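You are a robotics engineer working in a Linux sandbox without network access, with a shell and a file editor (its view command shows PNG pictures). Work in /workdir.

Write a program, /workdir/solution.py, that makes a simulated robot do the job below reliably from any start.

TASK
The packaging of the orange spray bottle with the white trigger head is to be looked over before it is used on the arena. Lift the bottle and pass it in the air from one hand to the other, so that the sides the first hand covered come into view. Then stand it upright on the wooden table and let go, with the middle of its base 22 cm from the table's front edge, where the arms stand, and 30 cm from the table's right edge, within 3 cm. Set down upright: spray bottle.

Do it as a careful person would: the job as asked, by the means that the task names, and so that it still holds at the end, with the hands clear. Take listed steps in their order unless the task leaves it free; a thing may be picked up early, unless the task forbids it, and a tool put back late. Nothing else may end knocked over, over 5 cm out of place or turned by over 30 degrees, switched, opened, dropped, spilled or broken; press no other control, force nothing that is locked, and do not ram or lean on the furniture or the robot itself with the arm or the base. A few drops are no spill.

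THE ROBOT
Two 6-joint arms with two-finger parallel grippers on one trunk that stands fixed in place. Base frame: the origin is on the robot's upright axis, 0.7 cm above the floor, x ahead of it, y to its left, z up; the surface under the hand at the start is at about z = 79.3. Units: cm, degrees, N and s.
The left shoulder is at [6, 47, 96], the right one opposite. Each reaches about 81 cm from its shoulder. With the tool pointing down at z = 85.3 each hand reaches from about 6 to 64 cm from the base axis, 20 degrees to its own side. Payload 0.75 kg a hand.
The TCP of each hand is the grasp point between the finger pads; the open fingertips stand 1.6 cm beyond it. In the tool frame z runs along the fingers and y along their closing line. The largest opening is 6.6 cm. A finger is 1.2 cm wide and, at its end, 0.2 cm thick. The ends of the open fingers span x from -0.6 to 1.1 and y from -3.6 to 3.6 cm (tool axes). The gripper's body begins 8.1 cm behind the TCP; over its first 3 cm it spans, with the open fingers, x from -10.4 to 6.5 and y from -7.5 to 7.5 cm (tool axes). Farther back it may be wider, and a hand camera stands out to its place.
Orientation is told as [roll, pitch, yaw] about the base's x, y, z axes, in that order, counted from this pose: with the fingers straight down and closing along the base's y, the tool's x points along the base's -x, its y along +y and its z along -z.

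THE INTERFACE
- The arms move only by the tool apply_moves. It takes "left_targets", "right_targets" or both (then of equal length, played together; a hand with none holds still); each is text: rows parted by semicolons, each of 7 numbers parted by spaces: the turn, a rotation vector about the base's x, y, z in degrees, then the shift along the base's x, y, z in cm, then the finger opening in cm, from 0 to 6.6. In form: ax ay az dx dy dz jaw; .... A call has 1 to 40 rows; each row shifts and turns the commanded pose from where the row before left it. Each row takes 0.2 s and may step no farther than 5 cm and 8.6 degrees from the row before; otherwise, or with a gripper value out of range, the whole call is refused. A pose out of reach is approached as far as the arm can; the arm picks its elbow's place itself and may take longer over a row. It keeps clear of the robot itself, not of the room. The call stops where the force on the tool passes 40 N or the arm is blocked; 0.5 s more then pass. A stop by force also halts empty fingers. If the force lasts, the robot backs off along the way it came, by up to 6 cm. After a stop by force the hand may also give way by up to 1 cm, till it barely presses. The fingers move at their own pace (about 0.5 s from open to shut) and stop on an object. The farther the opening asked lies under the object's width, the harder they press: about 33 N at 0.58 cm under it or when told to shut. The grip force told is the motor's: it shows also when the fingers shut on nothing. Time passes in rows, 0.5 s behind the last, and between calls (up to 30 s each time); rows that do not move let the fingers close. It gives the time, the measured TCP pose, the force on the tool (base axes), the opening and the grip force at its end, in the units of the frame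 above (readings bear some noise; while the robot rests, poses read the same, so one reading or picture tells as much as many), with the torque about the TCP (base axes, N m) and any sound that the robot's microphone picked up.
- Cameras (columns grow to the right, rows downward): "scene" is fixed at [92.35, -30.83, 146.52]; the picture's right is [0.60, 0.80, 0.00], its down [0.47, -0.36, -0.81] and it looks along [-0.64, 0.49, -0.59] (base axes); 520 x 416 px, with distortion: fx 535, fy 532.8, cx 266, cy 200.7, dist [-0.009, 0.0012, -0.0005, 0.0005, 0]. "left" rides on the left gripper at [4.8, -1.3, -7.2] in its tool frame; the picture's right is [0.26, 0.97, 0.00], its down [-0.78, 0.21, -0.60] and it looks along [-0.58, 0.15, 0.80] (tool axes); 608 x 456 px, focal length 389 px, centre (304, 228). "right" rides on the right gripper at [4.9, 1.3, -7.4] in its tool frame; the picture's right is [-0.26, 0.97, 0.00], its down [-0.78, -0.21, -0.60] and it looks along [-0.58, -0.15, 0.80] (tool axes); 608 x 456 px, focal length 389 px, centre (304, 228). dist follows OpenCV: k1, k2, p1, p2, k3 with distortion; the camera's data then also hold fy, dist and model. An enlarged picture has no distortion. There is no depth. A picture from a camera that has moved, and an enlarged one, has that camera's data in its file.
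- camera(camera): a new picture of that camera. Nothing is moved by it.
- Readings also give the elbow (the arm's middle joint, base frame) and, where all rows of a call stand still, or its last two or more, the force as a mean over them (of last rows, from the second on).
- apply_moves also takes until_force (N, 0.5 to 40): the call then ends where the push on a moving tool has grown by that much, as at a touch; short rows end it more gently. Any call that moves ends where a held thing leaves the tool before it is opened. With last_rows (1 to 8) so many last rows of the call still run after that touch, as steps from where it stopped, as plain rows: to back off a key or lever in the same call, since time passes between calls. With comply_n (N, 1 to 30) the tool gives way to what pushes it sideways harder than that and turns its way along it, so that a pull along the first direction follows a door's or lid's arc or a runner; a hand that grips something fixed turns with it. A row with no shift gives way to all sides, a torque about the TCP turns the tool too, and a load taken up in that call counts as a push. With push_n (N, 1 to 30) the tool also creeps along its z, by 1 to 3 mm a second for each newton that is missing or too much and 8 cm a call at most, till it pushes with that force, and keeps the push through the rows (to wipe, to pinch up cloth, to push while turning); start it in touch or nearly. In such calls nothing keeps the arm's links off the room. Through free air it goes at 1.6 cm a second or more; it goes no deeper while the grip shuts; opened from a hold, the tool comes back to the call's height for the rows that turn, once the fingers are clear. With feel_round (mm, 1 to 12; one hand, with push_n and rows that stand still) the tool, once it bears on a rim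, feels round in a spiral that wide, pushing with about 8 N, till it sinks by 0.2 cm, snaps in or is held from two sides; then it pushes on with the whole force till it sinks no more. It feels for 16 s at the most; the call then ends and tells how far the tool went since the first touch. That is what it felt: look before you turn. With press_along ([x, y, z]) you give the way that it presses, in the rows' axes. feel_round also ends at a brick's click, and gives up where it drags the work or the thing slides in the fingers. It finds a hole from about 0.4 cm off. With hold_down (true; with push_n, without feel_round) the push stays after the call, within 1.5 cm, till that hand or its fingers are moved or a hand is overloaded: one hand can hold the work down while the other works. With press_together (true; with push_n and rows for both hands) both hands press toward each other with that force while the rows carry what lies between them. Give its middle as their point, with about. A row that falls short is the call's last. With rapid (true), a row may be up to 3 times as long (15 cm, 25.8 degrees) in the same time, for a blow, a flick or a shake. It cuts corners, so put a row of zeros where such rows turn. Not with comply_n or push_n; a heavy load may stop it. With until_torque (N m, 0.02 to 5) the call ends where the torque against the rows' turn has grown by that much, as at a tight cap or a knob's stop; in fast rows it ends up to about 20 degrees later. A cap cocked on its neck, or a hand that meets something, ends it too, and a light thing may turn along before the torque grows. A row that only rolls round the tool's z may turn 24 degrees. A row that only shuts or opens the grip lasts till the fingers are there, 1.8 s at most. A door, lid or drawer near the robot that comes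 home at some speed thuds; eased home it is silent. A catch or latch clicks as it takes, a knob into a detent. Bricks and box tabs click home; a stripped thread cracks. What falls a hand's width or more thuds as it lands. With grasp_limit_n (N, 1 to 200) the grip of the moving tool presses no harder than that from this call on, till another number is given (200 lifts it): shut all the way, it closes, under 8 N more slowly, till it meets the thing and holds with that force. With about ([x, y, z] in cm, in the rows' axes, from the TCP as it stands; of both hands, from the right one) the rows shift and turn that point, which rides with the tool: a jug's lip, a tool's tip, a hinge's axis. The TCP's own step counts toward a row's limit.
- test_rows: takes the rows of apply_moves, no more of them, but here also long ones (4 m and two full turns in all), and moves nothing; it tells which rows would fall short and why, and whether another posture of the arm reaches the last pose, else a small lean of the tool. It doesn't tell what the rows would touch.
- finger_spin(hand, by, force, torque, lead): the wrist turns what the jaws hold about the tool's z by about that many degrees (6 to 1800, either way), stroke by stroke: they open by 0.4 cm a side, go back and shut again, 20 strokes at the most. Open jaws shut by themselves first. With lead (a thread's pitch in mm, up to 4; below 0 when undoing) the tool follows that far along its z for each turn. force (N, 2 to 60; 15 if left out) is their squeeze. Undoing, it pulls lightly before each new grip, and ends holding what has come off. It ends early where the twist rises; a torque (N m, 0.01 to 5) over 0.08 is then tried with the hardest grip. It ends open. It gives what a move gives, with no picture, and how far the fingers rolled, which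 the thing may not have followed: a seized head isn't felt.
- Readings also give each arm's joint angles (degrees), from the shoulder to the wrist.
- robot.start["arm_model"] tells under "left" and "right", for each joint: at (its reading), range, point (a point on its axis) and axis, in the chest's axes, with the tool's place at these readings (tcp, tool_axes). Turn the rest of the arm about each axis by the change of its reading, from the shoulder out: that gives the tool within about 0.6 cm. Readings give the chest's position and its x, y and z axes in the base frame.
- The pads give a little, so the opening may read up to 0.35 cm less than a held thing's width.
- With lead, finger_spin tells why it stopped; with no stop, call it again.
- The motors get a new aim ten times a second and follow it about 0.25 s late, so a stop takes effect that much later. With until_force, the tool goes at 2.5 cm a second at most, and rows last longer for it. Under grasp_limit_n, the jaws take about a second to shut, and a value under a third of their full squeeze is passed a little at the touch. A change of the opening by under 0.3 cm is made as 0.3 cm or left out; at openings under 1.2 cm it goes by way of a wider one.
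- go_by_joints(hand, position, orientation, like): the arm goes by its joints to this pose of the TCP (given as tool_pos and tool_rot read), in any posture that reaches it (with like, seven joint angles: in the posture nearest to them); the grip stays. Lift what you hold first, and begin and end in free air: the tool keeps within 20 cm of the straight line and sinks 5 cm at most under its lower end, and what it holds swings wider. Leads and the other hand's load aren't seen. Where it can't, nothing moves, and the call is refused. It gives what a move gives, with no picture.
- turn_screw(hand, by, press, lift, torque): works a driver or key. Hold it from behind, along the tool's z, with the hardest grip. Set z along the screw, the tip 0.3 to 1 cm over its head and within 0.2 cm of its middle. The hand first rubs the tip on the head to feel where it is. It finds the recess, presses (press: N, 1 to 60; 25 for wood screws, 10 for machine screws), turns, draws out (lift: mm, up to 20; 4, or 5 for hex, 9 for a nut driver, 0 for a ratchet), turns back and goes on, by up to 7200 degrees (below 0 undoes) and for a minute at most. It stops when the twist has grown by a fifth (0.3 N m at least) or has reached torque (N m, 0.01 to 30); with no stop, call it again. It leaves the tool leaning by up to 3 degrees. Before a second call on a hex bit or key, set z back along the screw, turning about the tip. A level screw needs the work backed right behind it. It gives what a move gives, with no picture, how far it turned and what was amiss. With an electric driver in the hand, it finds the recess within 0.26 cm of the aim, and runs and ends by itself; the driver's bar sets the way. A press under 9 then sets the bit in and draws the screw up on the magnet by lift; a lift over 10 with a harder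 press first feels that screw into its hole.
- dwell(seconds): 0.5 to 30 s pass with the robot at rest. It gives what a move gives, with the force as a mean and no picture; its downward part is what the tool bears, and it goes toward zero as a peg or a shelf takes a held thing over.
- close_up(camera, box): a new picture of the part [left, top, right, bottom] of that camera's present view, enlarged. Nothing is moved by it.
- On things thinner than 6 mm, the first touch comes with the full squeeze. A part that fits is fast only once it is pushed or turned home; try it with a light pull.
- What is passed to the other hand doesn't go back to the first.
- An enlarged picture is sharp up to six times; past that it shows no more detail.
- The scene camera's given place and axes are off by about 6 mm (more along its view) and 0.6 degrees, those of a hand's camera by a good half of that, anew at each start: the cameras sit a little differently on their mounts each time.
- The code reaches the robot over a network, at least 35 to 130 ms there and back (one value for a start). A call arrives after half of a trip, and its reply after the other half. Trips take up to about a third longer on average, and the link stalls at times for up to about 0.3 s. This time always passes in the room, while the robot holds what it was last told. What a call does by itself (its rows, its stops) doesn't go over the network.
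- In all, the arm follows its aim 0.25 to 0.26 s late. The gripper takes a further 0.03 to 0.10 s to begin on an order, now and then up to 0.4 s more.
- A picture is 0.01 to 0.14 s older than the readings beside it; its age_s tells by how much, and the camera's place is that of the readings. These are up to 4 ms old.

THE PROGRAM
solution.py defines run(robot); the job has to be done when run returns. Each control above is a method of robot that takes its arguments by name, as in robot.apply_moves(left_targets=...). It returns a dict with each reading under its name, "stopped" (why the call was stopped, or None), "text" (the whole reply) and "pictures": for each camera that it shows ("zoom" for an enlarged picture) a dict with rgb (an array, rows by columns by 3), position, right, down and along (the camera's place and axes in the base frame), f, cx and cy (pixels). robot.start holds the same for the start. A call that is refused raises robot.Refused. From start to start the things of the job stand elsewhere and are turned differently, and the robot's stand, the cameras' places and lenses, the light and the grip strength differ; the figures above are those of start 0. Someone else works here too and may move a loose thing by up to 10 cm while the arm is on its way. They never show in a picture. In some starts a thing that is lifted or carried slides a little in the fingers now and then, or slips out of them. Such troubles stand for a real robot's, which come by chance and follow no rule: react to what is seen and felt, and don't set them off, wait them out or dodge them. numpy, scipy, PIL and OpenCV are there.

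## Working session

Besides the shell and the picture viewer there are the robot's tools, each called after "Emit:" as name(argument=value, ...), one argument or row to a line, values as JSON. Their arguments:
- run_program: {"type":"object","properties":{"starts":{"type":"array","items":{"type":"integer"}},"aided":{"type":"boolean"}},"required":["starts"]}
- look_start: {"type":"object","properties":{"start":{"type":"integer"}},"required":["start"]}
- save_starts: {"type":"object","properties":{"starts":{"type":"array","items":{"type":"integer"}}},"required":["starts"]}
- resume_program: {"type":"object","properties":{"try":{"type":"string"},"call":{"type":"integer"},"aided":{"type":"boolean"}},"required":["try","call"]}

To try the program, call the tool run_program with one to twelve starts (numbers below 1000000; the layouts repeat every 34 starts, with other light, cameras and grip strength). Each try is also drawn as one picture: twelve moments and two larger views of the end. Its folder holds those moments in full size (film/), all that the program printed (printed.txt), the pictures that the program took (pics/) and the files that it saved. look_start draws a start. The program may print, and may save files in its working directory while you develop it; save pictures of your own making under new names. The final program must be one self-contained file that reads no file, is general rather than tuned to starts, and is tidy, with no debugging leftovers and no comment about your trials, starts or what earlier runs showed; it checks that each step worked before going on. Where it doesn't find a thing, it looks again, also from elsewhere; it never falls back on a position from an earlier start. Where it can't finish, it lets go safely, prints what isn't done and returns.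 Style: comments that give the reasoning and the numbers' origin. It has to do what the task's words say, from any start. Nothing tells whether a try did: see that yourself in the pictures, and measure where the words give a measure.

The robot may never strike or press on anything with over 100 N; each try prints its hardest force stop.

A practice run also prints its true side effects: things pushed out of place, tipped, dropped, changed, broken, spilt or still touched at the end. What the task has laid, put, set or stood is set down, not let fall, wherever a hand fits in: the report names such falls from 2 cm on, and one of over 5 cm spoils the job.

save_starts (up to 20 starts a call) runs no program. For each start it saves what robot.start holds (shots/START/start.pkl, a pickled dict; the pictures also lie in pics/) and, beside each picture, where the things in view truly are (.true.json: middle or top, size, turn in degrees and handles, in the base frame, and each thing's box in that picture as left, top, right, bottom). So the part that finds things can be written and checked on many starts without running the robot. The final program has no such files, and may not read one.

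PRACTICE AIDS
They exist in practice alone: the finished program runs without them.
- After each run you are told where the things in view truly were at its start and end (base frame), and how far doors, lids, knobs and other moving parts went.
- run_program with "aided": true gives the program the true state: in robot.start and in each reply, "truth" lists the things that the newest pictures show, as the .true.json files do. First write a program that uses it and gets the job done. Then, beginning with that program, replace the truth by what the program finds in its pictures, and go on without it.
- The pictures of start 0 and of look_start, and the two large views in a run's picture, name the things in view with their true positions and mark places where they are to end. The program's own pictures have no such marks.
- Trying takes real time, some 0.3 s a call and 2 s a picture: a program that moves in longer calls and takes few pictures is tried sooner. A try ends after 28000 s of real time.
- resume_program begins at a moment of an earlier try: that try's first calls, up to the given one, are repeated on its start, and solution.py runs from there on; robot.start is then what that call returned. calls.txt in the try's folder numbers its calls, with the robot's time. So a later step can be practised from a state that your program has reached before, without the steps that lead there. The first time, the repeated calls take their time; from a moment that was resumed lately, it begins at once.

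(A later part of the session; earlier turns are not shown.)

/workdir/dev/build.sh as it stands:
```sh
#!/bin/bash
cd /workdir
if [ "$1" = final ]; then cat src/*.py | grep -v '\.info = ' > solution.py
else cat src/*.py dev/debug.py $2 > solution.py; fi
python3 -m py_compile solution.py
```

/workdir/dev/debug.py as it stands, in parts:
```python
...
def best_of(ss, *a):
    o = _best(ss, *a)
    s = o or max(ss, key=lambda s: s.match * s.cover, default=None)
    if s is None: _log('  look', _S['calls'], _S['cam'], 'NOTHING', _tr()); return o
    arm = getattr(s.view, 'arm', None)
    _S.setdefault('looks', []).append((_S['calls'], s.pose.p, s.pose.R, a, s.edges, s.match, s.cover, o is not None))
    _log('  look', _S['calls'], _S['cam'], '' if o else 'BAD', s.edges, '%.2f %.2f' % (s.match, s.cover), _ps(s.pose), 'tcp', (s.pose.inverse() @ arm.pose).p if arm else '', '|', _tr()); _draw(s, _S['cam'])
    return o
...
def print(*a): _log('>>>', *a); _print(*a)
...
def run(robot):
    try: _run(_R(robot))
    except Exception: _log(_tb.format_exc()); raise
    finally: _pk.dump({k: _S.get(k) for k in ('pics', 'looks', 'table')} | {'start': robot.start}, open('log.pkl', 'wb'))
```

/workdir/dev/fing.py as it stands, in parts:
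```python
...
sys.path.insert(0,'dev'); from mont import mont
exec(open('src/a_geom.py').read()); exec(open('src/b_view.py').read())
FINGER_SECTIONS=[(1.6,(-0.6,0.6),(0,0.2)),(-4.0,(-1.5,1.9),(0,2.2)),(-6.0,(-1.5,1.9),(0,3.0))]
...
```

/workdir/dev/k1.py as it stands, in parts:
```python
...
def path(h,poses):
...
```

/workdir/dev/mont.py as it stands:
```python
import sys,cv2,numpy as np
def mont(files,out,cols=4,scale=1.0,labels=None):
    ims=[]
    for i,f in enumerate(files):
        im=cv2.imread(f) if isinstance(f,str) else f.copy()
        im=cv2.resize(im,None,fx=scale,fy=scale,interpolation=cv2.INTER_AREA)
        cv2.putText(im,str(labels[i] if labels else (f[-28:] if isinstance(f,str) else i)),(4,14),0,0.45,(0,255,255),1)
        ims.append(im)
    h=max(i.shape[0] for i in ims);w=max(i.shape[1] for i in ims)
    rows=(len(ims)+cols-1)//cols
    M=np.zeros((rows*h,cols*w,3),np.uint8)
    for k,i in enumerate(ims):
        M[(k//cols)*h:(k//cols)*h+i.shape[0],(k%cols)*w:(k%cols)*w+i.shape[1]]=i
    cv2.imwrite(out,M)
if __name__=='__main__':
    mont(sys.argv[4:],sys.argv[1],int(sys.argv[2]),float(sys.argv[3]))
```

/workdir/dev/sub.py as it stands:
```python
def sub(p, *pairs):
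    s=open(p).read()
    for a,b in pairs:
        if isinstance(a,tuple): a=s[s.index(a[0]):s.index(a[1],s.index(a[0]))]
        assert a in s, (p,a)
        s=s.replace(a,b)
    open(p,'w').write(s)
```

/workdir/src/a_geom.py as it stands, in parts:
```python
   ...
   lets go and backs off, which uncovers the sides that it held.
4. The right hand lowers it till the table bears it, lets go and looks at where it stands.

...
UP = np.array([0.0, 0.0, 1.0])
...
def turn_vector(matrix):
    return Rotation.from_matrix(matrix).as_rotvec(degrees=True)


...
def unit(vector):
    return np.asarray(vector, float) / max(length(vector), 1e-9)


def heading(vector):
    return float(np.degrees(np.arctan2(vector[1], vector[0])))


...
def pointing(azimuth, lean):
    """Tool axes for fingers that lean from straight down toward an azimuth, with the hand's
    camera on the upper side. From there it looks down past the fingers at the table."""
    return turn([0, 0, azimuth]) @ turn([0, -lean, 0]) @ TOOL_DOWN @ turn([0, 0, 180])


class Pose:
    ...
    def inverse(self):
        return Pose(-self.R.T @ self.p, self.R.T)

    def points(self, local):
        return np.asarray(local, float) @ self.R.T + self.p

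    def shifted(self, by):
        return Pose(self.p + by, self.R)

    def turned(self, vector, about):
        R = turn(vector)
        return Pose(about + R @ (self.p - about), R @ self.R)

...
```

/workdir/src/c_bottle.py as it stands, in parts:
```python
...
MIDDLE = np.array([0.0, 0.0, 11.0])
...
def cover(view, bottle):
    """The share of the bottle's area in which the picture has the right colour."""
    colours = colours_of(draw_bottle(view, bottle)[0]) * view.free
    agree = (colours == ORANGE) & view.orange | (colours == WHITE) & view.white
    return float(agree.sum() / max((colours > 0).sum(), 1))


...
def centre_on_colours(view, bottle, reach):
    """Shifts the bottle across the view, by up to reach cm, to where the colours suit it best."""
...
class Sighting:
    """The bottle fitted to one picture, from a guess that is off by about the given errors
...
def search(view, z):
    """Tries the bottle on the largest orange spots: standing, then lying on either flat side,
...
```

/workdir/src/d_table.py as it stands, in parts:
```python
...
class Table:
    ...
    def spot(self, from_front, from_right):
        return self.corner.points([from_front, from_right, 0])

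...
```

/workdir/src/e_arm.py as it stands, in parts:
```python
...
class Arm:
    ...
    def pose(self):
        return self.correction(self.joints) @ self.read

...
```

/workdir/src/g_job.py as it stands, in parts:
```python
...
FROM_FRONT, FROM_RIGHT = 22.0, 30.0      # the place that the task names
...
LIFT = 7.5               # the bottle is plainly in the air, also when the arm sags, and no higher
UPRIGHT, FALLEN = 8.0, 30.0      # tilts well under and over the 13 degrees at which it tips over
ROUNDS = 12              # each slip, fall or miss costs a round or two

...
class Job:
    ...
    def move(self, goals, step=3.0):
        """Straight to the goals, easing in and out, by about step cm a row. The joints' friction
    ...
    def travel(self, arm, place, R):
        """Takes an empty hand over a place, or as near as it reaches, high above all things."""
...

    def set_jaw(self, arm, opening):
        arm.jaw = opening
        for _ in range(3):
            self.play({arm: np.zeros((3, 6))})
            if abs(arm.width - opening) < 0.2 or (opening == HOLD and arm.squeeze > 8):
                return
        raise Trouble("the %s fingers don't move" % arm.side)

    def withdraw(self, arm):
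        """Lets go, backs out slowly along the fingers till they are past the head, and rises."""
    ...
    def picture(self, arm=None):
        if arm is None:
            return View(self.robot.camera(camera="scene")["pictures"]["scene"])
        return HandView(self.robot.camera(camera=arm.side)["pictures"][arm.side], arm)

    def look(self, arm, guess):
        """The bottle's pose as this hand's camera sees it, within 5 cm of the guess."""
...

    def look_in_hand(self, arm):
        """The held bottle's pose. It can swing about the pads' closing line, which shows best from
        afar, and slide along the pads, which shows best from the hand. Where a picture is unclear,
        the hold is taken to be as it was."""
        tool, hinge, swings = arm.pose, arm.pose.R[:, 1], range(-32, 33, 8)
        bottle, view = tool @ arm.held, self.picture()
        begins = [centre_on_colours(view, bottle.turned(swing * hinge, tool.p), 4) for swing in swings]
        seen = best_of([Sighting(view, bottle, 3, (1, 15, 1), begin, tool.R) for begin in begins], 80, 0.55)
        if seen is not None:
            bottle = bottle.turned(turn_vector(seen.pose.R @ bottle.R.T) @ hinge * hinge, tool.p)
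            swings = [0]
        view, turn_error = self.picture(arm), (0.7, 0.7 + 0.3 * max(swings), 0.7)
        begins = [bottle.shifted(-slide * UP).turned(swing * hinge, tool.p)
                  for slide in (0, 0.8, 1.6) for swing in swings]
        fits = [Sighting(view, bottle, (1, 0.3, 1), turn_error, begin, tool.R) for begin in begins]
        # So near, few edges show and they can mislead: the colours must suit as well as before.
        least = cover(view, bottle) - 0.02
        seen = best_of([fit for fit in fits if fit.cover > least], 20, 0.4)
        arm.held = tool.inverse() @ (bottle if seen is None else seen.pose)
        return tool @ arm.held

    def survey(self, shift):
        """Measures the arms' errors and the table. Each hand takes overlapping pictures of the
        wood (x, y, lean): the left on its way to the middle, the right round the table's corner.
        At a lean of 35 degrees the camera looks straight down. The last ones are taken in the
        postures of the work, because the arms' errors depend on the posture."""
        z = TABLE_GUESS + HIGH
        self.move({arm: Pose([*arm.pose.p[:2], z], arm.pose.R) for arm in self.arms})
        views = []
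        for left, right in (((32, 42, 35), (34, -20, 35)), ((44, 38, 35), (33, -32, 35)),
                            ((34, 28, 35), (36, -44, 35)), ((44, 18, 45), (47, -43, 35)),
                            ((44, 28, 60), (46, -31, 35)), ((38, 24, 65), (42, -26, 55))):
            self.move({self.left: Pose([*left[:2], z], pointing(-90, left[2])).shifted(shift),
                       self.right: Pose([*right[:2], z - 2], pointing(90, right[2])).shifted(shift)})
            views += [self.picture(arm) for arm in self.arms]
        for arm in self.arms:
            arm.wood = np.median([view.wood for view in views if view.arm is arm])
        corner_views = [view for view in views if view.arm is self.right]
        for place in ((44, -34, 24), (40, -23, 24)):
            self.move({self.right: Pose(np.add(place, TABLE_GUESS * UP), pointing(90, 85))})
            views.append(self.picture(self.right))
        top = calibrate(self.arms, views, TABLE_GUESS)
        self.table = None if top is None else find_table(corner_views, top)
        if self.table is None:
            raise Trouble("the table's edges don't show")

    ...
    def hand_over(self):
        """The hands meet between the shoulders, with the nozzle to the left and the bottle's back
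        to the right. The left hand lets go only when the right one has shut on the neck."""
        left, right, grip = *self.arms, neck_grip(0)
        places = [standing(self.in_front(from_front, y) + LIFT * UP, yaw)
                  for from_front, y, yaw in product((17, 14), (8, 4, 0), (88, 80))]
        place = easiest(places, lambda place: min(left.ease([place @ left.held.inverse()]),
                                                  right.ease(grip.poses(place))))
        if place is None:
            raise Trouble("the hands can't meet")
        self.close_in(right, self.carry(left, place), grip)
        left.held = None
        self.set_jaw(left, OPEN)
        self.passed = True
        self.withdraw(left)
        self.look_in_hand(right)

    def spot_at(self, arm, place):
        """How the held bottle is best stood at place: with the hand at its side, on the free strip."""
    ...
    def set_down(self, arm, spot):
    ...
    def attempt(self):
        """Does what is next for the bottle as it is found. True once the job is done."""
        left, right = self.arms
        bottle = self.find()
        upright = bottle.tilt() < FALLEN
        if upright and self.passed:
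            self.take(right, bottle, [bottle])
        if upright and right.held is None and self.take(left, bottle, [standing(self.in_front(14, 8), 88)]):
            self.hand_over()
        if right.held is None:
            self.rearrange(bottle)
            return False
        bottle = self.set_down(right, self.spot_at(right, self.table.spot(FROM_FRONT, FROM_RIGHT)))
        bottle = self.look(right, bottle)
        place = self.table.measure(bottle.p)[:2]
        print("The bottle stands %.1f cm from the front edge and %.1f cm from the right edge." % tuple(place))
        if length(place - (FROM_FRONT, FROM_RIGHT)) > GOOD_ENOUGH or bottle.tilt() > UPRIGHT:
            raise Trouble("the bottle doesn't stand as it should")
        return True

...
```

Emit:
run_program(
  starts=[62,16,2,58,1,66],
  aided=true,
)

```text
start 62: the program ran to its end; ended at 88 s after 80 calls; force stops 0; side effects: none; picture: runs/026_start62/film.png
truly, at the start (base frame, cm): small spray bottle middle [48.9, 31.4, 92.2], turned -85.0 degrees; table front strip top [39.8, 38.4, 81.0], turned -85.0 degrees; small spray bottle trigger middle [48.7, 34.4, 99.0], turned to -0.0 degrees (shut 0.0, open 20.0); blue armour brick middle [61.4, 27.6, 85.1], turned 15.0 degrees; white flipper toy robot rear wheels middle [61.7, 27.7, 82.1], turned to -0.0 degrees (shut 0.0, open 360.0); white flipper toy robot middle [65.3, 28.7, 82.9], turned 15.0 degrees; grey scoop of the white robot middle [66.9, 29.1, 83.4], turned to -0.0 degrees (shut 0.0, open 70.0); white flipper toy robot front wheels middle [66.0, 28.8, 82.1], turned to -0.0 degrees (shut 0.0, open 360.0); trophy cup middle [63.6, -4.8, 86.2], turned -95.0 degrees
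truly, at the end (base frame, cm): small spray bottle middle [51.4, -5.3, 92.2], turned -116.0 degrees; table front strip top [39.8, 38.4, 81.0], turned -85.0 degrees; blue armour brick middle [61.4, 27.6, 85.1], turned 15.0 degrees; small spray bottle trigger middle [52.8, -2.5, 99.0], turned to -0.0 degrees (shut 0.0, open 20.0); white flipper toy robot rear wheels middle [61.7, 27.7, 82.1], turned to -0.0 degrees (shut 0.0, open 360.0); white flipper toy robot middle [65.3, 28.7, 82.9], turned 15.0 degrees
truly, parts that move: small spray bottle trigger turns from 0 (shut) to 20 (open) degrees: -0 at the start, -0 to -0 on the way, -0 at the end; white flipper toy robot rear wheels turns from 0 (shut) to 360 (open) degrees: -0 at the start, -0 to -0 on the way, -0 at the end; grey scoop of the white robot turns from 0 (shut) to 70 (open) degrees: -0 at the start, -0 to -0 on the way, -0 at the end; white flipper toy robot front wheels turns from 0 (shut) to 360 (open) degrees: -0 at the start, -0 to -0 on the way, -0 at the end; red score dial turns from 0 (shut) to 200 (open) degrees: 0 at the start, 0 to 0 on the way, 0 at the end; blue score dial turns from 0 (shut) to 200 (open) degrees: 0 at the start, 0 to 0 on the way, 0 at the end; green flipper toy robot rear wheels turns from 0 (shut) to 360 (open) degrees: -0 at the start, -0 to -0 on the way, -0 at the end
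The bottle stands 21.6 cm from the front edge and 29.5 cm from the right edge.
Done: the bottle was passed from hand to hand and stands at its place.

start 16: the program ran to its end; ended at 100 s after 85 calls; force stops 0; side effects: none; picture: runs/026_start16/film.png
truly, at the start (base frame, cm): small spray bottle middle [47.4, 12.5, 90.4], turned -95.0 degrees; table front strip top [43.5, 28.7, 79.1], turned -95.0 degrees; trophy cup middle [59.6, -17.9, 84.4], turned -105.0 degrees; grey flywheel middle [74.9, 69.2, 83.5], turned to 0.0 degrees (shut 0.0, open 360.0); small spray bottle trigger middle [47.7, 15.6, 97.1], turned to -0.0 degrees (shut 0.0, open 20.0); blue armour brick middle [68.8, 51.3, 83.3], turned 20.0 degrees; red score dial middle [60.3, -30.7, 80.8], turned to 0.0 degrees (shut 0.0, open 200.0); green flipper toy robot rear wheels middle [69.2, 51.5, 80.3], turned to -0.0 degrees (shut 0.0, open 360.0); green flipper toy robot middle [72.7, 52.7, 81.0], turned 20.0 degrees; grey scoop of the green robot middle [74.2, 53.3, 81.6], turned to -0.0 degrees (shut 0.0, open 70.0); green flipper toy robot front wheels middle [73.3, 53.0, 80.3], turned to -0.0 degrees (shut 0.0, open 360.0); blue score dial middle [59.5, -39.8, 80.8], turned to 0.0 degrees (shut 0.0, open 200.0)
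truly, at the end (base frame, cm): small spray bottle middle [47.1, -16.5, 90.4], turned -105.0 degrees; table front strip top [43.5, 28.7, 79.1], turned -95.0 degrees; small spray bottle trigger middle [48.0, -13.6, 97.2], turned to -0.0 degrees (shut 0.0, open 20.0); blue score dial middle [59.5, -39.8, 80.8], turned to 0.0 degrees (shut 0.0, open 200.0); red score dial middle [60.3, -30.7, 80.8], turned to 0.0 degrees (shut 0.0, open 200.0); trophy cup middle [59.6, -17.9, 84.4], turned -105.0 degrees
truly, parts that move: grey flywheel turns from 0 (shut) to 360 (open) degrees: 0 at the start, 0 to 0 on the way, 0 at the end; small spray bottle trigger turns from 0 (shut) to 20 (open) degrees: -0 at the start, -0 to -0 on the way, -0 at the end; red score dial turns from 0 (shut) to 200 (open) degrees: 0 at the start, 0 to 0 on the way, 0 at the end; green flipper toy robot rear wheels turns from 0 (shut) to 360 (open) degrees: -0 at the start, -0 to -0 on the way, -0 at the end; grey scoop of the green robot turns from 0 (shut) to 70 (open) degrees: -0 at the start, -0 to -0 on the way, -0 at the end; green flipper toy robot front wheels turns from 0 (shut) to 360 (open) degrees: -0 at the start, -0 to -0 on the way, -0 at the end; blue score dial turns from 0 (shut) to 200 (open) degrees: 0 at the start, 0 to 0 on the way, 0 at the end; white flipper toy robot rear wheels turns from 0 (shut) to 360 (open) degrees: -0 at the start, -0 to -0 on the way, -0 at the end
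The bottle stands 21.5 cm from the front edge and 29.1 cm from the right edge.
Done: the bottle was passed from hand to hand and stands at its place.

start 2: the program ran to its end; ended at 146 s after 121 calls; force stops 0; side effects: none; picture: runs/026_start2/film.png
truly, at the start (base frame, cm): small spray bottle middle [50.8, 21.4, 92.1], turned -93.0 degrees; table front strip top [39.6, 30.6, 80.9], turned -93.0 degrees; trophy cup middle [56.8, -15.5, 86.2], turned -103.0 degrees; red score dial middle [57.8, -28.3, 82.6], turned to 0.0 degrees (shut 0.0, open 200.0); small spray bottle trigger middle [51.0, 24.5, 98.9], turned to -0.0 degrees (shut 0.0, open 20.0); blue armour brick middle [59.3, 16.9, 85.1], turned 7.0 degrees; blue score dial middle [57.2, -37.4, 82.6], turned to 0.0 degrees (shut 0.0, open 200.0); grey flywheel middle [70.0, 71.9, 85.3], turned to 0.0 degrees (shut 0.0, open 360.0); white flipper toy robot middle [63.4, 17.4, 82.8], turned 7.0 degrees
truly, at the end (base frame, cm): small spray bottle middle [44.3, -13.7, 92.1], turned -95.0 degrees; table front strip top [39.6, 30.6, 80.9], turned -93.0 degrees; small spray bottle trigger middle [44.5, -10.6, 98.9], turned to -0.0 degrees (shut 0.0, open 20.0); blue score dial middle [57.2, -37.4, 82.6], turned to 0.0 degrees (shut 0.0, open 200.0); red score dial middle [57.8, -28.3, 82.6], turned to 0.0 degrees (shut 0.0, open 200.0); trophy cup middle [56.8, -15.5, 86.2], turned -103.0 degrees; blue armour brick middle [59.3, 16.9, 85.1], turned 7.0 degrees
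truly, parts that move: red score dial turns from 0 (shut) to 200 (open) degrees: 0 at the start, 0 to 0 on the way, 0 at the end; small spray bottle trigger turns from 0 (shut) to 20 (open) degrees: -0 at the start, -0 to -0 on the way, -0 at the end; blue score dial turns from 0 (shut) to 200 (open) degrees: 0 at the start, 0 to 0 on the way, 0 at the end; grey flywheel turns from 0 (shut) to 360 (open) degrees: 0 at the start, 0 to 0 on the way, 0 at the end; grey scoop of the white robot turns from 0 (shut) to 70 (open) degrees: -0 at the start, -0 to -0 on the way, -0 at the end; white flipper toy robot rear wheels turns from 0 (shut) to 360 (open) degrees: -0 at the start, -0 to -0 on the way, -0 at the end; white flipper toy robot front wheels turns from 0 (shut) to 360 (open) degrees: -0 at the start, -0 to -0 on the way, -0 at the end; dial turns from 0 (shut) to 355 (open) degrees: 0 at the start, 0 to 0 on the way, 0 at the end
Trouble: the left hand has lost the bottle
Trouble: the left hand has lost the bottle
The bottle stands 21.7 cm from the front edge and 29.7 cm from the right edge.
Done: the bottle was passed from hand to hand and stands at its place.

start 58: the program ran to its end; ended at 104 s after 87 calls; force stops 0; side effects: none; picture: runs/026_start58/film.png
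truly, at the start (base frame, cm): small spray bottle middle [46.0, 7.9, 90.4], turned -89.0 degrees; table front strip top [41.0, 27.5, 79.2], turned -89.0 degrees; small spray bottle trigger middle [46.0, 10.9, 97.2], turned to -0.0 degrees (shut 0.0, open 20.0); trophy cup middle [61.5, -17.3, 84.5], turned -99.0 degrees; yellow armour brick middle [64.2, 72.2, 83.4], turned -19.0 degrees; red score dial middle [63.4, -30.0, 80.9], turned to 0.0 degrees (shut 0.0, open 200.0); red spinner toy robot rear wheels middle [64.6, 72.1, 80.3], turned to 0.0 degrees (shut 0.0, open 360.0); blue armour brick middle [64.0, 52.4, 83.4], turned 26.0 degrees; grey flywheel middle [68.3, 70.8, 83.6], turned to 0.0 degrees (shut 0.0, open 360.0); red spinner toy robot middle [67.5, 71.1, 81.3], turned -19.0 degrees; green flipper toy robot rear wheels middle [64.4, 52.6, 80.3], turned to -0.0 degrees (shut 0.0, open 360.0); red spinner toy robot front wheels middle [68.7, 70.6, 80.3], turned to 0.0 degrees (shut 0.0, open 360.0); green flipper toy robot middle [67.7, 54.2, 81.1], turned 26.0 degrees; grey scoop of the green robot middle [69.2, 54.9, 81.6], turned to -0.0 degrees (shut 0.0, open 70.0); green flipper toy robot front wheels middle [68.3, 54.5, 80.3], turned to -0.0 degrees (shut 0.0, open 360.0); blue armour brick middle [61.7, 15.2, 83.4], turned 11.0 degrees
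truly, at the end (base frame, cm): small spray bottle middle [49.4, -16.3, 90.4], turned -115.0 degrees; table front strip top [41.0, 27.5, 79.2], turned -89.0 degrees; small spray bottle trigger middle [50.7, -13.5, 97.2], turned to -0.0 degrees (shut 0.0, open 20.0); blue score dial middle [63.5, -39.1, 80.9], turned to 0.0 degrees (shut 0.0, open 200.0); red score dial middle [63.4, -30.0, 80.9], turned to 0.0 degrees (shut 0.0, open 200.0); blue armour brick middle [64.0, 52.4, 83.4], turned 26.0 degrees
truly, parts that move: small spray bottle trigger turns from 0 (shut) to 20 (open) degrees: -0 at the start, -0 to -0 on the way, -0 at the end; red score dial turns from 0 (shut) to 200 (open) degrees: 0 at the start, 0 to 0 on the way, 0 at the end; red spinner toy robot rear wheels turns from 0 (shut) to 360 (open) degrees: 0 at the start, 0 to 0 on the way, 0 at the end; grey flywheel turns from 0 (shut) to 360 (open) degrees: 0 at the start, 0 to 0 on the way, 0 at the end; green flipper toy robot rear wheels turns from 0 (shut) to 360 (open) degrees: -0 at the start, -0 to -0 on the way, -0 at the end; red spinner toy robot front wheels turns from 0 (shut) to 360 (open) degrees: 0 at the start, 0 to 0 on the way, 0 at the end; grey scoop of the green robot turns from 0 (shut) to 70 (open) degrees: -0 at the start, -0 to -0 on the way, -0 at the end; green flipper toy robot front wheels turns from 0 (shut) to 360 (open) degrees: -0 at the start, -0 to -0 on the way, -0 at the end
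The bottle stands 21.7 cm from the front edge and 30.1 cm from the right edge.
Done: the bottle was passed from hand to hand and stands at its place.

start 1: the program ran to its end; ended at 101 s after 87 calls; force stops 0; side effects: none; picture: runs/026_start1/film.png
truly, at the start (base frame, cm): small spray bottle middle [52.7, 32.4, 91.1], turned -84.0 degrees; table front strip top [38.5, 37.3, 79.8], turned -84.0 degrees; trophy cup middle [63.4, -5.2, 85.1], turned -94.0 degrees
truly, at the end (base frame, cm): small spray bottle middle [51.6, -5.3, 91.1], turned -117.0 degrees; table front strip top [38.5, 37.3, 79.8], turned -84.0 degrees; blue armour brick middle [60.3, 27.2, 84.0], turned 16.0 degrees; small spray bottle trigger middle [53.0, -2.6, 97.9], turned to -0.0 degrees (shut 0.0, open 20.0); white flipper toy robot rear wheels middle [60.7, 27.3, 81.0], turned to -0.0 degrees (shut 0.0, open 360.0); white flipper toy robot middle [64.2, 28.3, 81.7], turned 16.0 degrees; grey scoop of the white robot middle [65.8, 28.8, 82.3], turned to -0.0 degrees (shut 0.0, open 70.0)
truly, parts that move: small spray bottle trigger turns from 0 (shut) to 20 (open) degrees: -0 at the start, -0 to -0 on the way, -0 at the end; red score dial turns from 0 (shut) to 200 (open) degrees: 0 at the start, 0 to 0 on the way, 0 at the end; blue score dial turns from 0 (shut) to 200 (open) degrees: 0 at the start, 0 to 0 on the way, 0 at the end; white flipper toy robot rear wheels turns from 0 (shut) to 360 (open) degrees: -0 at the start, -0 to -0 on the way, -0 at the end; grey scoop of the white robot turns from 0 (shut) to 70 (open) degrees: -0 at the start, -0 to -0 on the way, -0 at the end; white flipper toy robot front wheels turns from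 0 (shut) to 360 (open) degrees: -0 at the start, -0 to -0 on the way, -0 at the end; green flipper toy robot rear wheels turns from 0 (shut) to 360 (open) degrees: -0 at the start, -0 to -0 on the way, -0 at the end; bell plunger slides from 0 (shut) to 6 (open) mm: -0 at the start, -0 to -0 on the way, -0 at the end
The bottle stands 21.9 cm from the front edge and 30.0 cm from the right edge.
Done: the bottle was passed from hand to hand and stands at its place.

start 66: the program ran to its end; ended at 100 s after 83 calls; force stops 0; side effects: none; picture: runs/026_start66/film.png
truly, at the start (base frame, cm): small spray bottle middle [47.1, 2.0, 91.1], turned -97.0 degrees; table front strip top [45.4, 21.2, 79.9], turned -97.0 degrees; small spray bottle trigger middle [47.4, 5.1, 97.9], turned to -0.0 degrees (shut 0.0, open 20.0); blue armour brick middle [64.4, 6.3, 84.1], turned 3.0 degrees; white flipper toy robot rear wheels middle [64.8, 6.4, 81.1], turned to -0.0 degrees (shut 0.0, open 360.0); trophy cup middle [59.9, -25.8, 85.2], turned -107.0 degrees; white flipper toy robot middle [68.4, 6.6, 81.8], turned 3.0 degrees; white flipper toy robot front wheels middle [69.1, 6.6, 81.1], turned to -0.0 degrees (shut 0.0, open 360.0); grey scoop of the white robot middle [70.1, 6.7, 82.4], turned to -0.0 degrees (shut 0.0, open 70.0); red score dial middle [60.2, -38.7, 81.6], turned to 0.0 degrees (shut 0.0, open 200.0); blue score dial middle [59.1, -47.7, 81.6], turned to 0.0 degrees (shut 0.0, open 200.0)
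truly, at the end (base frame, cm): small spray bottle middle [47.7, -22.9, 91.2], turned -106.0 degrees; table front strip top [45.4, 21.2, 79.9], turned -97.0 degrees; small spray bottle trigger middle [48.5, -19.9, 97.9], turned to -0.0 degrees (shut 0.0, open 20.0); trophy cup middle [59.9, -25.8, 85.2], turned -107.0 degrees; red score dial middle [60.2, -38.7, 81.6], turned to 0.0 degrees (shut 0.0, open 200.0); blue score dial middle [59.1, -47.7, 81.6], turned to 0.0 degrees (shut 0.0, open 200.0)
truly, parts that move: small spray bottle trigger turns from 0 (shut) to 20 (open) degrees: -0 at the start, -0 to -0 on the way, -0 at the end; white flipper toy robot rear wheels turns from 0 (shut) to 360 (open) degrees: -0 at the start, -0 to -0 on the way, -0 at the end; white flipper toy robot front wheels turns from 0 (shut) to 360 (open) degrees: -0 at the start, -0 to -0 on the way, -0 at the end; grey scoop of the white robot turns from 0 (shut) to 70 (open) degrees: -0 at the start, -0 to -0 on the way, -0 at the end; red score dial turns from 0 (shut) to 200 (open) degrees: 0 at the start, 0 to 0 on the way, 0 at the end; blue score dial turns from 0 (shut) to 200 (open) degrees: 0 at the start, 0 to 0 on the way, 0 at the end; green flipper toy robot rear wheels turns from 0 (shut) to 360 (open) degrees: -0 at the start, -0 to -0 on the way, -0 at the end
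The bottle stands 21.8 cm from the front edge and 30.3 cm from the right edge.
Done: the bottle was passed from hand to hand and stands at its place.
```

```bash
cd /workdir && cat > dev/held.py <<'E'
import sys,re,glob
for d in sorted(sum((glob.glob('runs/%s_start*'%a) for a in sys.argv[1:]),[])):
    ls=open(d+'/log.txt').read().split('\n'); o=[]
    for k,l in enumerate(ls):
        if 'HELD' in l:
            sc=ls[k-2]; m=re.search(r'scene (BAD)? (\d+) ([\d.]+) ([\d.]+)',sc)
            o.append('%s %s/%s%s'%(l.split()[2][0],l.split()[4],l.split()[-1],'' if m and not m[1] else '(x%s)'%(m and ','.join(m.groups()[1:]))))
    print(d[5:],' | '.join(o))
E
python3 dev/held.py 026; python3 dev/sum.py 026 | cut -c1-170
```

```text
026_start1 l 3.7/0(x86,0.48,0.51) | l 3.2/3 | l 0.7/1(x61,0.46,0.57) | r 1.3/0(x57,0.44,0.55) | r 0.3/1(x67,0.50,0.62) | r 0.3/1 | r 8.0/9 | r 0.6/1(x78,0.64,0.90) | r 0.4/0
026_start16 l 1.3/1(x58,0.50,0.62) | l 1.2/1(x61,0.49,0.64) | l 0.4/1(x56,0.48,0.65) | r 1.0/1(x47,0.42,0.65) | r 2.5/2(x66,0.58,0.83) | r 1.8/5(x65,0.69,0.87) | r 0.4/3(x64,0.68,0.90) | r 1.2/3(x60,0.66,0.88)
026_start2 l 0.7/0(x85,0.50,0.60) | l 0.5/0(x85,0.51,0.60) | l 2.1/1(x90,0.54,0.59) | l 7.7/7 | l 0.2/4(x72,0.51,0.70) | r 5.1/5(x73,0.53,0.70) | r 3.8/5 | r 0.8/1 | r 0.1/1 | r 0.4/1
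026_start58 l 0.7/1 | l 0.6/1 | l 1.3/1(x80,0.53,0.63) | r 0.7/1(x77,0.51,0.58) | r 0.4/2 | r 0.9/2(x69,0.55,0.81) | r 1.1/1(x62,0.52,0.83) | r 0.8/1(x63,0.55,0.80)
026_start62 l 1.0/1 | l 1.3/1 | l 0.9/2 | r 1.0/2 | r 1.4/2 | r 0.9/1 | r 0.7/2 | r 0.3/1
026_start66 l 3.6/0 | l 4.7/4 | l 0.3/0(x80,0.52,0.63) | r 1.2/0(x24,0.16,0.18) | r 2.3/1(x36,0.24,0.24) | r 0.6/2(x78,0.43,0.23) | r 0.9/2(x82,0.46,0.24) | r 2.2/0(x78,0.44,0.24)
026_start1 est [-0.4  0.1] end [-0.3  0.6] ('1420', [0.36, 0.4]) look 114/0.78/0.92 hand 34/0.58/0.84 BAD 8 stops 0
026_start2 est [-0.4 -0.3] end [-0.6  0.3] ('1577', [0.37, 0.4]) look 111/0.76/0.87 hand 32/0.48/0.92 BAD 7 stops 2
   the left hand has lost the bottle | mid [50.9 20.3 92.2] foot 80.9 yaw 104 tilt 0 -> mid [49.6 20.3 92.1] foot 80.9 yaw 103 tilt 0
   the left hand has lost the bottle | mid [49.5 20.3 92.1] foot 80.9 yaw 103 tilt 0 -> mid [48.8 20.4 92.1] foot 80.9 yaw 104 tilt 0
026_start16 est [-0.7  0.3] end [-0.7 -0.4] ('1438', [0.34, 0.4]) look 134/0.74/0.91 hand 38/0.42/0.87 BAD 10 stops 0
026_start58 est [0.3 0.6] end [-0.4  0.6] ('1649', [0.4, 0.39]) look 114/0.70/0.91 hand 31/0.44/0.88 BAD 5 stops 0
026_start62 est [-0.7 -0.1] end [-0.6 -0.2] ('1192', [0.38, 0.4]) look 118/0.77/0.87 hand 28/0.41/0.94 BAD 2 stops 0
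026_start66 est [-0.3  0.6] end [-0.5  0.8] ('1185', [0.32, 0.32]) look 115/0.73/0.91 hand 27/0.40/0.90 BAD 6 stops 0
```

```bash
cd /workdir && python3 - <<'E'
import glob,sys; sys.path.insert(0,'dev'); from mont import mont
fs=[]
for s,ks in ((1,(0,3,7)),(16,(2,5)),(66,(0,3,6))):
    f=sorted(glob.glob(f'runs/026_start{s}/fit_*scene.jpg'))[1:]; fs+=[f[k] for k in ks]
import subprocess; subprocess.run(['python3','dev/mont.py','/tmp/m.jpg','4','0.8',*fs])
E
```

```text
(no output)
```

View /tmp/m.jpg

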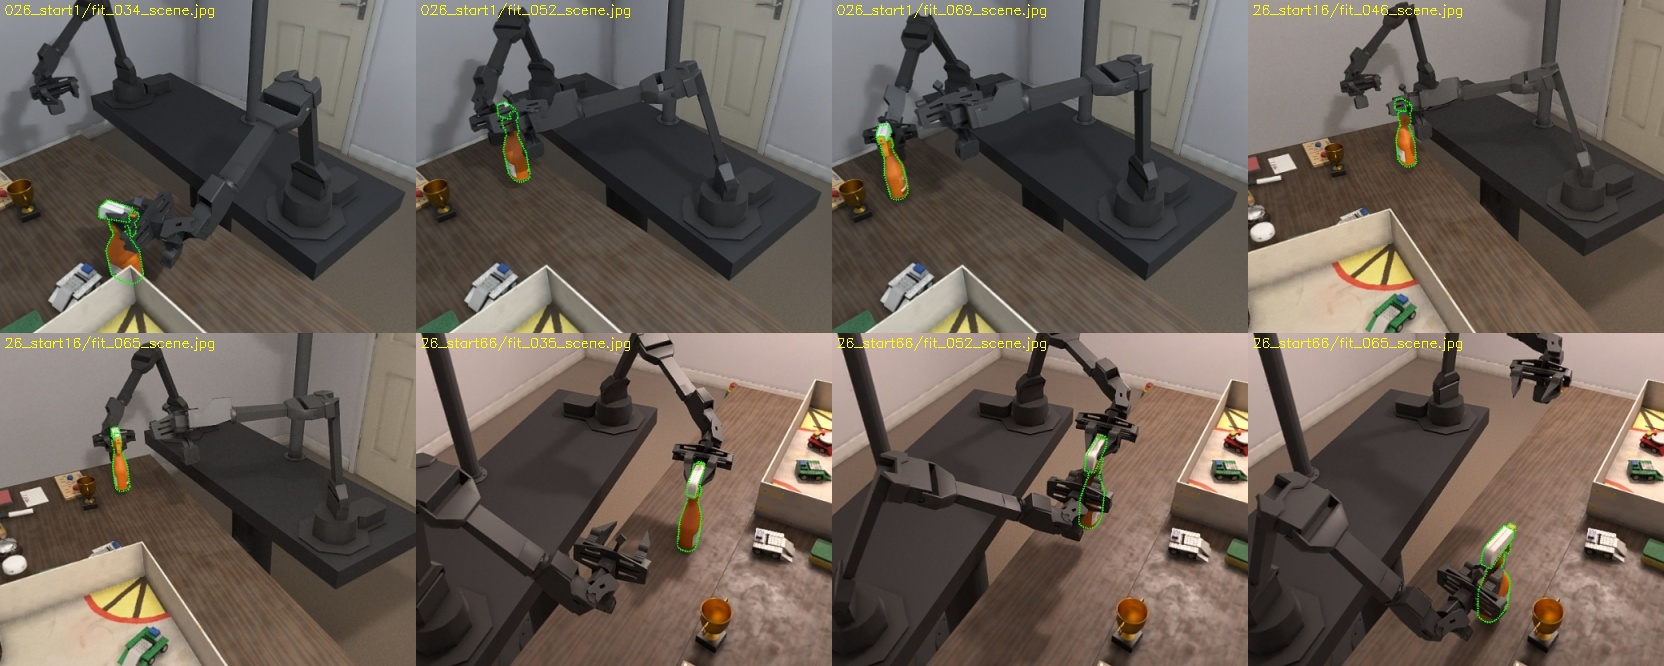

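```bash
cd /workdir && python3 - <<'E'
import sys; sys.path.insert(0,'dev')
from sub import sub
sub('src/g_job.py',
(("    def look_in_hand(self, arm):","    def survey(self"),'''    def swing_in_hand(self, arm):
        """How far the held bottle has swung about the pads' closing line, as the other hand's camera
        or the scene camera sees it. None unless one of them looks at it partly along that line."""
        tool, hinge, bottle = arm.pose, arm.pose.R[:, 1], arm.pose @ arm.held
        for camera in (self.left if arm is self.right else self.right, None):
            view = self.picture(camera)
            if abs(unit(bottle.points(MIDDLE) - view.pose.p) @ hinge) < 0.35:
                continue
            begins = [centre_on_colours(view, bottle.turned(swing * hinge, tool.p), 4) for swing in SWINGS]
            seen = best_of([Sighting(view, bottle, 3, (1, 15, 1), begin, tool.R) for begin in begins], 60, 0.5)
            if seen is not None:
                return turn_vector(seen.pose.R @ bottle.R.T) @ hinge
        return None

    def look_in_hand(self, arm):
        """The held bottle's pose. A swing shows best from afar, a slide along the pads from the
        hand itself. Where the pictures are unclear, the hold is taken to be as it was."""
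        tool, hinge, swing = arm.pose, arm.pose.R[:, 1], self.swing_in_hand(arm)
        swings, swing_error = (SWINGS, 6) if swing is None else ([0], 0.5)
        bottle, view = (tool @ arm.held).turned((swing or 0) * hinge, tool.p), self.picture(arm)
        begins = [bottle.shifted(-slide * UP).turned(angle * hinge, tool.p)
                  for slide in (0, 0.8, 1.6) for angle in swings]
        fits = [Sighting(view, bottle, (1, 0.3, 1), (0.7, swing_error, 0.7), begin, tool.R) for begin in begins]
        # So near, few edges show and they can mislead: the colours must suit as well as before.
        least = cover(view, bottle) - 0.02
        seen = best_of([fit for fit in fits if fit.cover > least], 20, 0.4)
        arm.held = tool.inverse() @ (bottle if seen is None else seen.pose)
        return tool @ arm.held

'''),
("ROUNDS = 12 ","SWINGS = range(-32, 33, 8)       # tried for a held bottle; a fit makes up about 5 degrees itself\nROUNDS = 12 "),
('''    def set_jaw(self''','''    def watch(self, arm, place):
        """Points an empty hand at place from 30 cm off, where its camera takes in the whole bottle."""
        toward = unit((place - arm.shoulder) * (1, 1, 0))
        self.travel(arm, place - 30 * toward, pointing(heading(toward), 82))

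    def set_jaw(self'''),
('''        bottle = self.set_down(right, self.spot_at(right, self.table.spot(FROM_FRONT, FROM_RIGHT)))
        bottle = self.look(right, bottle)
''','''        spot = self.spot_at(right, self.table.spot(FROM_FRONT, FROM_RIGHT))
        self.move({right: spot.shifted(LIFT * UP) @ right.held.inverse()}, 1.6)
        self.watch(left, spot.p)
        self.look_in_hand(right)
        bottle = self.look(right, self.set_down(right, spot))
'''),
('''        self.withdraw(left)
        self.look_in_hand(right)
''','''        self.withdraw(left)
'''))
sub('src/a_geom.py',("4. The right hand lowers it till the table bears it, lets go and looks at where it stands.",
"4. While the left hand watches that it hangs upright, the right one lowers it till the table bears\n   it, lets go and looks at where it stands."))
E
cat > dev/held.py <<'E'
import sys,re,glob
for d in sorted(sum((glob.glob('runs/%s_start*'%a) for a in sys.argv[1:]),[])):
    ls=open(d+'/log.txt').read().split('\n'); o=[]
    for k,l in enumerate(ls):
        if 'HELD' in l:
            m=re.search(r'look \d+ (\w+)  (\d+) ([\d.]+) ([\d.]+)',ls[k-2])
            o.append('%s %s/%s%s'%(l.split()[2][0],l.split()[4],l.split()[-1],'(%s%s)'%(m[1][0],m[3][1:]) if m else ''))
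    print(d[5:],' | '.join(o))
E
dev/build.sh
```

```text
(no output)
```

Emit:
run_program(
  starts=[62,16,58,1,66],
  aided=true,
)

```text
start 62: the program ran to its end; ended at 94 s after 88 calls; force stops 0; side effects: none; picture: runs/027_start62/film.png
truly, at the start (base frame, cm): small spray bottle middle [48.9, 31.4, 92.2], turned -85.0 degrees; table front strip top [39.8, 38.4, 81.0], turned -85.0 degrees; small spray bottle trigger middle [48.7, 34.4, 99.0], turned to -0.0 degrees (shut 0.0, open 20.0); blue armour brick middle [61.4, 27.6, 85.1], turned 15.0 degrees; white flipper toy robot rear wheels middle [61.7, 27.7, 82.1], turned to -0.0 degrees (shut 0.0, open 360.0); white flipper toy robot middle [65.3, 28.7, 82.9], turned 15.0 degrees; grey scoop of the white robot middle [66.9, 29.1, 83.4], turned to -0.0 degrees (shut 0.0, open 70.0); white flipper toy robot front wheels middle [66.0, 28.8, 82.1], turned to -0.0 degrees (shut 0.0, open 360.0); trophy cup middle [63.6, -4.8, 86.2], turned -95.0 degrees
truly, at the end (base frame, cm): small spray bottle middle [51.2, -5.6, 92.2], turned -115.0 degrees; table front strip top [39.8, 38.4, 81.0], turned -85.0 degrees; blue armour brick middle [61.4, 27.6, 85.1], turned 15.0 degrees; small spray bottle trigger middle [52.5, -2.8, 99.0], turned to -0.0 degrees (shut 0.0, open 20.0); white flipper toy robot rear wheels middle [61.7, 27.7, 82.1], turned to -0.0 degrees (shut 0.0, open 360.0); white flipper toy robot middle [65.3, 28.7, 82.9], turned 15.0 degrees; grey scoop of the white robot middle [66.9, 29.1, 83.4], turned to -0.0 degrees (shut 0.0, open 70.0); white flipper toy robot front wheels middle [66.0, 28.8, 82.1], turned to -0.0 degrees (shut 0.0, open 360.0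)
truly, parts that move: small spray bottle trigger turns from 0 (shut) to 20 (open) degrees: -0 at the start, -0 to -0 on the way, -0 at the end; white flipper toy robot rear wheels turns from 0 (shut) to 360 (open) degrees: -0 at the start, -0 to -0 on the way, -0 at the end; grey scoop of the white robot turns from 0 (shut) to 70 (open) degrees: -0 at the start, -0 to -0 on the way, -0 at the end; white flipper toy robot front wheels turns from 0 (shut) to 360 (open) degrees: -0 at the start, -0 to -0 on the way, -0 at the end; red score dial turns from 0 (shut) to 200 (open) degrees: 0 at the start, 0 to 0 on the way, 0 at the end; blue score dial turns from 0 (shut) to 200 (open) degrees: 0 at the start, 0 to 0 on the way, 0 at the end
Taking the straight way: it found no way there; nothing moved
The bottle stands 21.3 cm from the front edge and 29.2 cm from the right edge.
Done: the bottle was passed from hand to hand and stands at its place.

start 16: the program ran to its end; ended at 113 s after 100 calls; force stops 0; side effects: none; picture: runs/027_start16/film.png
truly, at the start (base frame, cm): small spray bottle middle [47.4, 12.5, 90.4], turned -95.0 degrees; table front strip top [43.5, 28.7, 79.1], turned -95.0 degrees; trophy cup middle [59.6, -17.9, 84.4], turned -105.0 degrees; grey flywheel middle [74.9, 69.2, 83.5], turned to 0.0 degrees (shut 0.0, open 360.0); small spray bottle trigger middle [47.7, 15.6, 97.1], turned to -0.0 degrees (shut 0.0, open 20.0); blue armour brick middle [68.8, 51.3, 83.3], turned 20.0 degrees; red score dial middle [60.3, -30.7, 80.8], turned to 0.0 degrees (shut 0.0, open 200.0); green flipper toy robot rear wheels middle [69.2, 51.5, 80.3], turned to -0.0 degrees (shut 0.0, open 360.0); green flipper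 toy robot middle [72.7, 52.7, 81.0], turned 20.0 degrees; grey scoop of the green robot middle [74.2, 53.3, 81.6], turned to -0.0 degrees (shut 0.0, open 70.0); green flipper toy robot front wheels middle [73.3, 53.0, 80.3], turned to -0.0 degrees (shut 0.0, open 360.0); blue score dial middle [59.5, -39.8, 80.8], turned to 0.0 degrees (shut 0.0, open 200.0)
truly, at the end (base frame, cm): small spray bottle middle [47.5, -15.7, 90.4], turned -106.0 degrees; table front strip top [43.5, 28.7, 79.1], turned -95.0 degrees; small spray bottle trigger middle [48.3, -12.8, 97.1], turned to -0.0 degrees (shut 0.0, open 20.0); blue score dial middle [59.5, -39.8, 80.8], turned to 0.0 degrees (shut 0.0, open 200.0); red score dial middle [60.3, -30.7, 80.8], turned to 0.0 degrees (shut 0.0, open 200.0); trophy cup middle [59.6, -17.9, 84.4], turned -105.0 degrees; blue armour brick middle [62.9, 14.4, 83.3], turned 5.0 degrees
truly, parts that move: grey flywheel turns from 0 (shut) to 360 (open) degrees: 0 at the start, 0 to 0 on the way, 0 at the end; small spray bottle trigger turns from 0 (shut) to 20 (open) degrees: -0 at the start, -0 to -0 on the way, -0 at the end; red score dial turns from 0 (shut) to 200 (open) degrees: 0 at the start, 0 to 0 on the way, 0 at the end; green flipper toy robot rear wheels turns from 0 (shut) to 360 (open) degrees: -0 at the start, -0 to -0 on the way, -0 at the end; grey scoop of the green robot turns from 0 (shut) to 70 (open) degrees: -0 at the start, -0 to -0 on the way, -0 at the end; green flipper toy robot front wheels turns from 0 (shut) to 360 (open) degrees: -0 at the start, -0 to -0 on the way, -0 at the end; blue score dial turns from 0 (shut) to 200 (open) degrees: 0 at the start, 0 to 0 on the way, 0 at the end; white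 flipper toy robot rear wheels turns from 0 (shut) to 360 (open) degrees: -0 at the start, -0 to -0 on the way, -0 at the end
The bottle stands 22.0 cm from the front edge and 29.8 cm from the right edge.
Done: the bottle was passed from hand to hand and stands at its place.

start 58: the program ran to its end; ended at 105 s after 94 calls; force stops 0; side effects: none; picture: runs/027_start58/film.png
truly, at the start (base frame, cm): small spray bottle middle [46.0, 7.9, 90.4], turned -89.0 degrees; table front strip top [41.0, 27.5, 79.2], turned -89.0 degrees; small spray bottle trigger middle [46.0, 10.9, 97.2], turned to -0.0 degrees (shut 0.0, open 20.0); trophy cup middle [61.5, -17.3, 84.5], turned -99.0 degrees; yellow armour brick middle [64.2, 72.2, 83.4], turned -19.0 degrees; red score dial middle [63.4, -30.0, 80.9], turned to 0.0 degrees (shut 0.0, open 200.0); red spinner toy robot rear wheels middle [64.6, 72.1, 80.3], turned to 0.0 degrees (shut 0.0, open 360.0); blue armour brick middle [64.0, 52.4, 83.4], turned 26.0 degrees; grey flywheel middle [68.3, 70.8, 83.6], turned to 0.0 degrees (shut 0.0, open 360.0); red spinner toy robot middle [67.5, 71.1, 81.3], turned -19.0 degrees; green flipper toy robot rear wheels middle [64.4, 52.6, 80.3], turned to -0.0 degrees (shut 0.0, open 360.0); red spinner toy robot front wheels middle [68.7, 70.6, 80.3], turned to 0.0 degrees (shut 0.0, open 360.0); green flipper toy robot middle [67.7, 54.2, 81.1], turned 26.0 degrees; grey scoop of the green robot middle [69.2, 54.9, 81.6], turned to -0.0 degrees (shut 0.0, open 70.0); green flipper toy robot front wheels middle [68.3, 54.5, 80.3], turned to -0.0 degrees (shut 0.0, open 360.0); blue armour brick middle [61.7, 15.2, 83.4], turned 11.0 degrees
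truly, at the end (base frame, cm): small spray bottle middle [49.0, -16.1, 90.4], turned -115.0 degrees; table front strip top [41.0, 27.5, 79.2], turned -89.0 degrees; small spray bottle trigger middle [50.3, -13.3, 97.2], turned to -0.0 degrees (shut 0.0, open 20.0); blue armour brick middle [64.0, 52.4, 83.4], turned 26.0 degrees; blue armour brick middle [61.7, 15.2, 83.4], turned 11.0 degrees; red score dial middle [63.4, -30.0, 80.9], turned to 0.0 degrees (shut 0.0, open 200.0)
truly, parts that move: small spray bottle trigger turns from 0 (shut) to 20 (open) degrees: -0 at the start, -0 to -0 on the way, -0 at the end; red score dial turns from 0 (shut) to 200 (open) degrees: 0 at the start, 0 to 0 on the way, 0 at the end; red spinner toy robot rear wheels turns from 0 (shut) to 360 (open) degrees: 0 at the start, 0 to 0 on the way, 0 at the end; grey flywheel turns from 0 (shut) to 360 (open) degrees: 0 at the start, 0 to 0 on the way, 0 at the end; green flipper toy robot rear wheels turns from 0 (shut) to 360 (open) degrees: -0 at the start, -0 to -0 on the way, -0 at the end; red spinner toy robot front wheels turns from 0 (shut) to 360 (open) degrees: 0 at the start, 0 to 0 on the way, 0 at the end; grey scoop of the green robot turns from 0 (shut) to 70 (open) degrees: -0 at the start, -0 to -0 on the way, -0 at the end; green flipper toy robot front wheels turns from 0 (shut) to 360 (open) degrees: -0 at the start, -0 to -0 on the way, -0 at the end
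The bottle stands 21.4 cm from the front edge and 30.2 cm from the right edge.
Done: the bottle was passed from hand to hand and stands at its place.

start 1: the program ran to its end; ended at 100 s after 89 calls; force stops 0; side effects: none; picture: runs/027_start1/film.png
truly, at the start (base frame, cm): small spray bottle middle [52.7, 32.4, 91.1], turned -84.0 degrees; table front strip top [38.5, 37.3, 79.8], turned -84.0 degrees; trophy cup middle [63.4, -5.2, 85.1], turned -94.0 degrees
truly, at the end (base frame, cm): small spray bottle middle [51.0, -5.6, 91.1], turned -115.0 degrees; table front strip top [38.5, 37.3, 79.8], turned -84.0 degrees; blue armour brick middle [60.3, 27.2, 84.0], turned 16.0 degrees; small spray bottle trigger middle [52.3, -2.8, 97.9], turned to -0.0 degrees (shut 0.0, open 20.0); white flipper toy robot rear wheels middle [60.7, 27.3, 81.0], turned to -0.0 degrees (shut 0.0, open 360.0); white flipper toy robot middle [64.2, 28.3, 81.7], turned 16.0 degrees; grey scoop of the white robot middle [65.8, 28.8, 82.3], turned to -0.0 degrees (shut 0.0, open 70.0); white flipper toy robot front wheels middle [64.9, 28.5, 81.0], turned to -0.0 degrees (shut 0.0, open 360.0)
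truly, parts that move: small spray bottle trigger turns from 0 (shut) to 20 (open) degrees: -0 at the start, -0 to -0 on the way, -0 at the end; red score dial turns from 0 (shut) to 200 (open) degrees: 0 at the start, 0 to 0 on the way, 0 at the end; blue score dial turns from 0 (shut) to 200 (open) degrees: 0 at the start, 0 to 0 on the way, 0 at the end; white flipper toy robot rear wheels turns from 0 (shut) to 360 (open) degrees: -0 at the start, -0 to -0 on the way, -0 at the end; grey scoop of the white robot turns from 0 (shut) to 70 (open) degrees: -0 at the start, -0 to -0 on the way, -0 at the end; white flipper toy robot front wheels turns from 0 (shut) to 360 (open) degrees: -0 at the start, -0 to -0 on the way, -0 at the end; green flipper toy robot rear wheels turns from 0 (shut) to 360 (open) degrees: -0 at the start, -0 to -0 on the way, -0 at the end; bell plunger slides from 0 (shut) to 6 (open) mm: -0 at the start, -0 to -0 on the way, -0 at the end
Taking the straight way: it found no way there; nothing moved
The bottle stands 21.3 cm from the front edge and 29.9 cm from the right edge.
Done: the bottle was passed from hand to hand and stands at its place.

start 66: the program ran to its end; ended at 101 s after 89 calls; force stops 0; side effects: none; picture: runs/027_start66/film.png
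truly, at the start (base frame, cm): small spray bottle middle [47.1, 2.0, 91.1], turned -97.0 degrees; table front strip top [45.4, 21.2, 79.9], turned -97.0 degrees; small spray bottle trigger middle [47.4, 5.1, 97.9], turned to -0.0 degrees (shut 0.0, open 20.0); blue armour brick middle [64.4, 6.3, 84.1], turned 3.0 degrees; white flipper toy robot rear wheels middle [64.8, 6.4, 81.1], turned to -0.0 degrees (shut 0.0, open 360.0); trophy cup middle [59.9, -25.8, 85.2], turned -107.0 degrees; white flipper toy robot middle [68.4, 6.6, 81.8], turned 3.0 degrees; white flipper toy robot front wheels middle [69.1, 6.6, 81.1], turned to -0.0 degrees (shut 0.0, open 360.0); grey scoop of the white robot middle [70.1, 6.7, 82.4], turned to -0.0 degrees (shut 0.0, open 70.0); red score dial middle [60.2, -38.7, 81.6], turned to 0.0 degrees (shut 0.0, open 200.0); blue score dial middle [59.1, -47.7, 81.6], turned to 0.0 degrees (shut 0.0, open 200.0)
truly, at the end (base frame, cm): small spray bottle middle [47.4, -22.9, 91.2], turned -105.0 degrees; table front strip top [45.4, 21.2, 79.9], turned -97.0 degrees; small spray bottle trigger middle [48.2, -19.9, 97.9], turned to -0.0 degrees (shut 0.0, open 20.0); trophy cup middle [59.9, -25.8, 85.2], turned -107.0 degrees; red score dial middle [60.2, -38.7, 81.6], turned to 0.0 degrees (shut 0.0, open 200.0)
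truly, parts that move: small spray bottle trigger turns from 0 (shut) to 20 (open) degrees: -0 at the start, -0 to -0 on the way, -0 at the end; white flipper toy robot rear wheels turns from 0 (shut) to 360 (open) degrees: -0 at the start, -0 to -0 on the way, -0 at the end; white flipper toy robot front wheels turns from 0 (shut) to 360 (open) degrees: -0 at the start, -0 to -0 on the way, -0 at the end; grey scoop of the white robot turns from 0 (shut) to 70 (open) degrees: -0 at the start, -0 to -0 on the way, -0 at the end; red score dial turns from 0 (shut) to 200 (open) degrees: 0 at the start, 0 to 0 on the way, 0 at the end; blue score dial turns from 0 (shut) to 200 (open) degrees: 0 at the start, 0 to 0 on the way, 0 at the end; green flipper toy robot rear wheels turns from 0 (shut) to 360 (open) degrees: -0 at the start, -0 to -0 on the way, -0 at the end
The bottle stands 21.6 cm from the front edge and 30.2 cm from the right edge.
Done: the bottle was passed from hand to hand and stands at its place.
```

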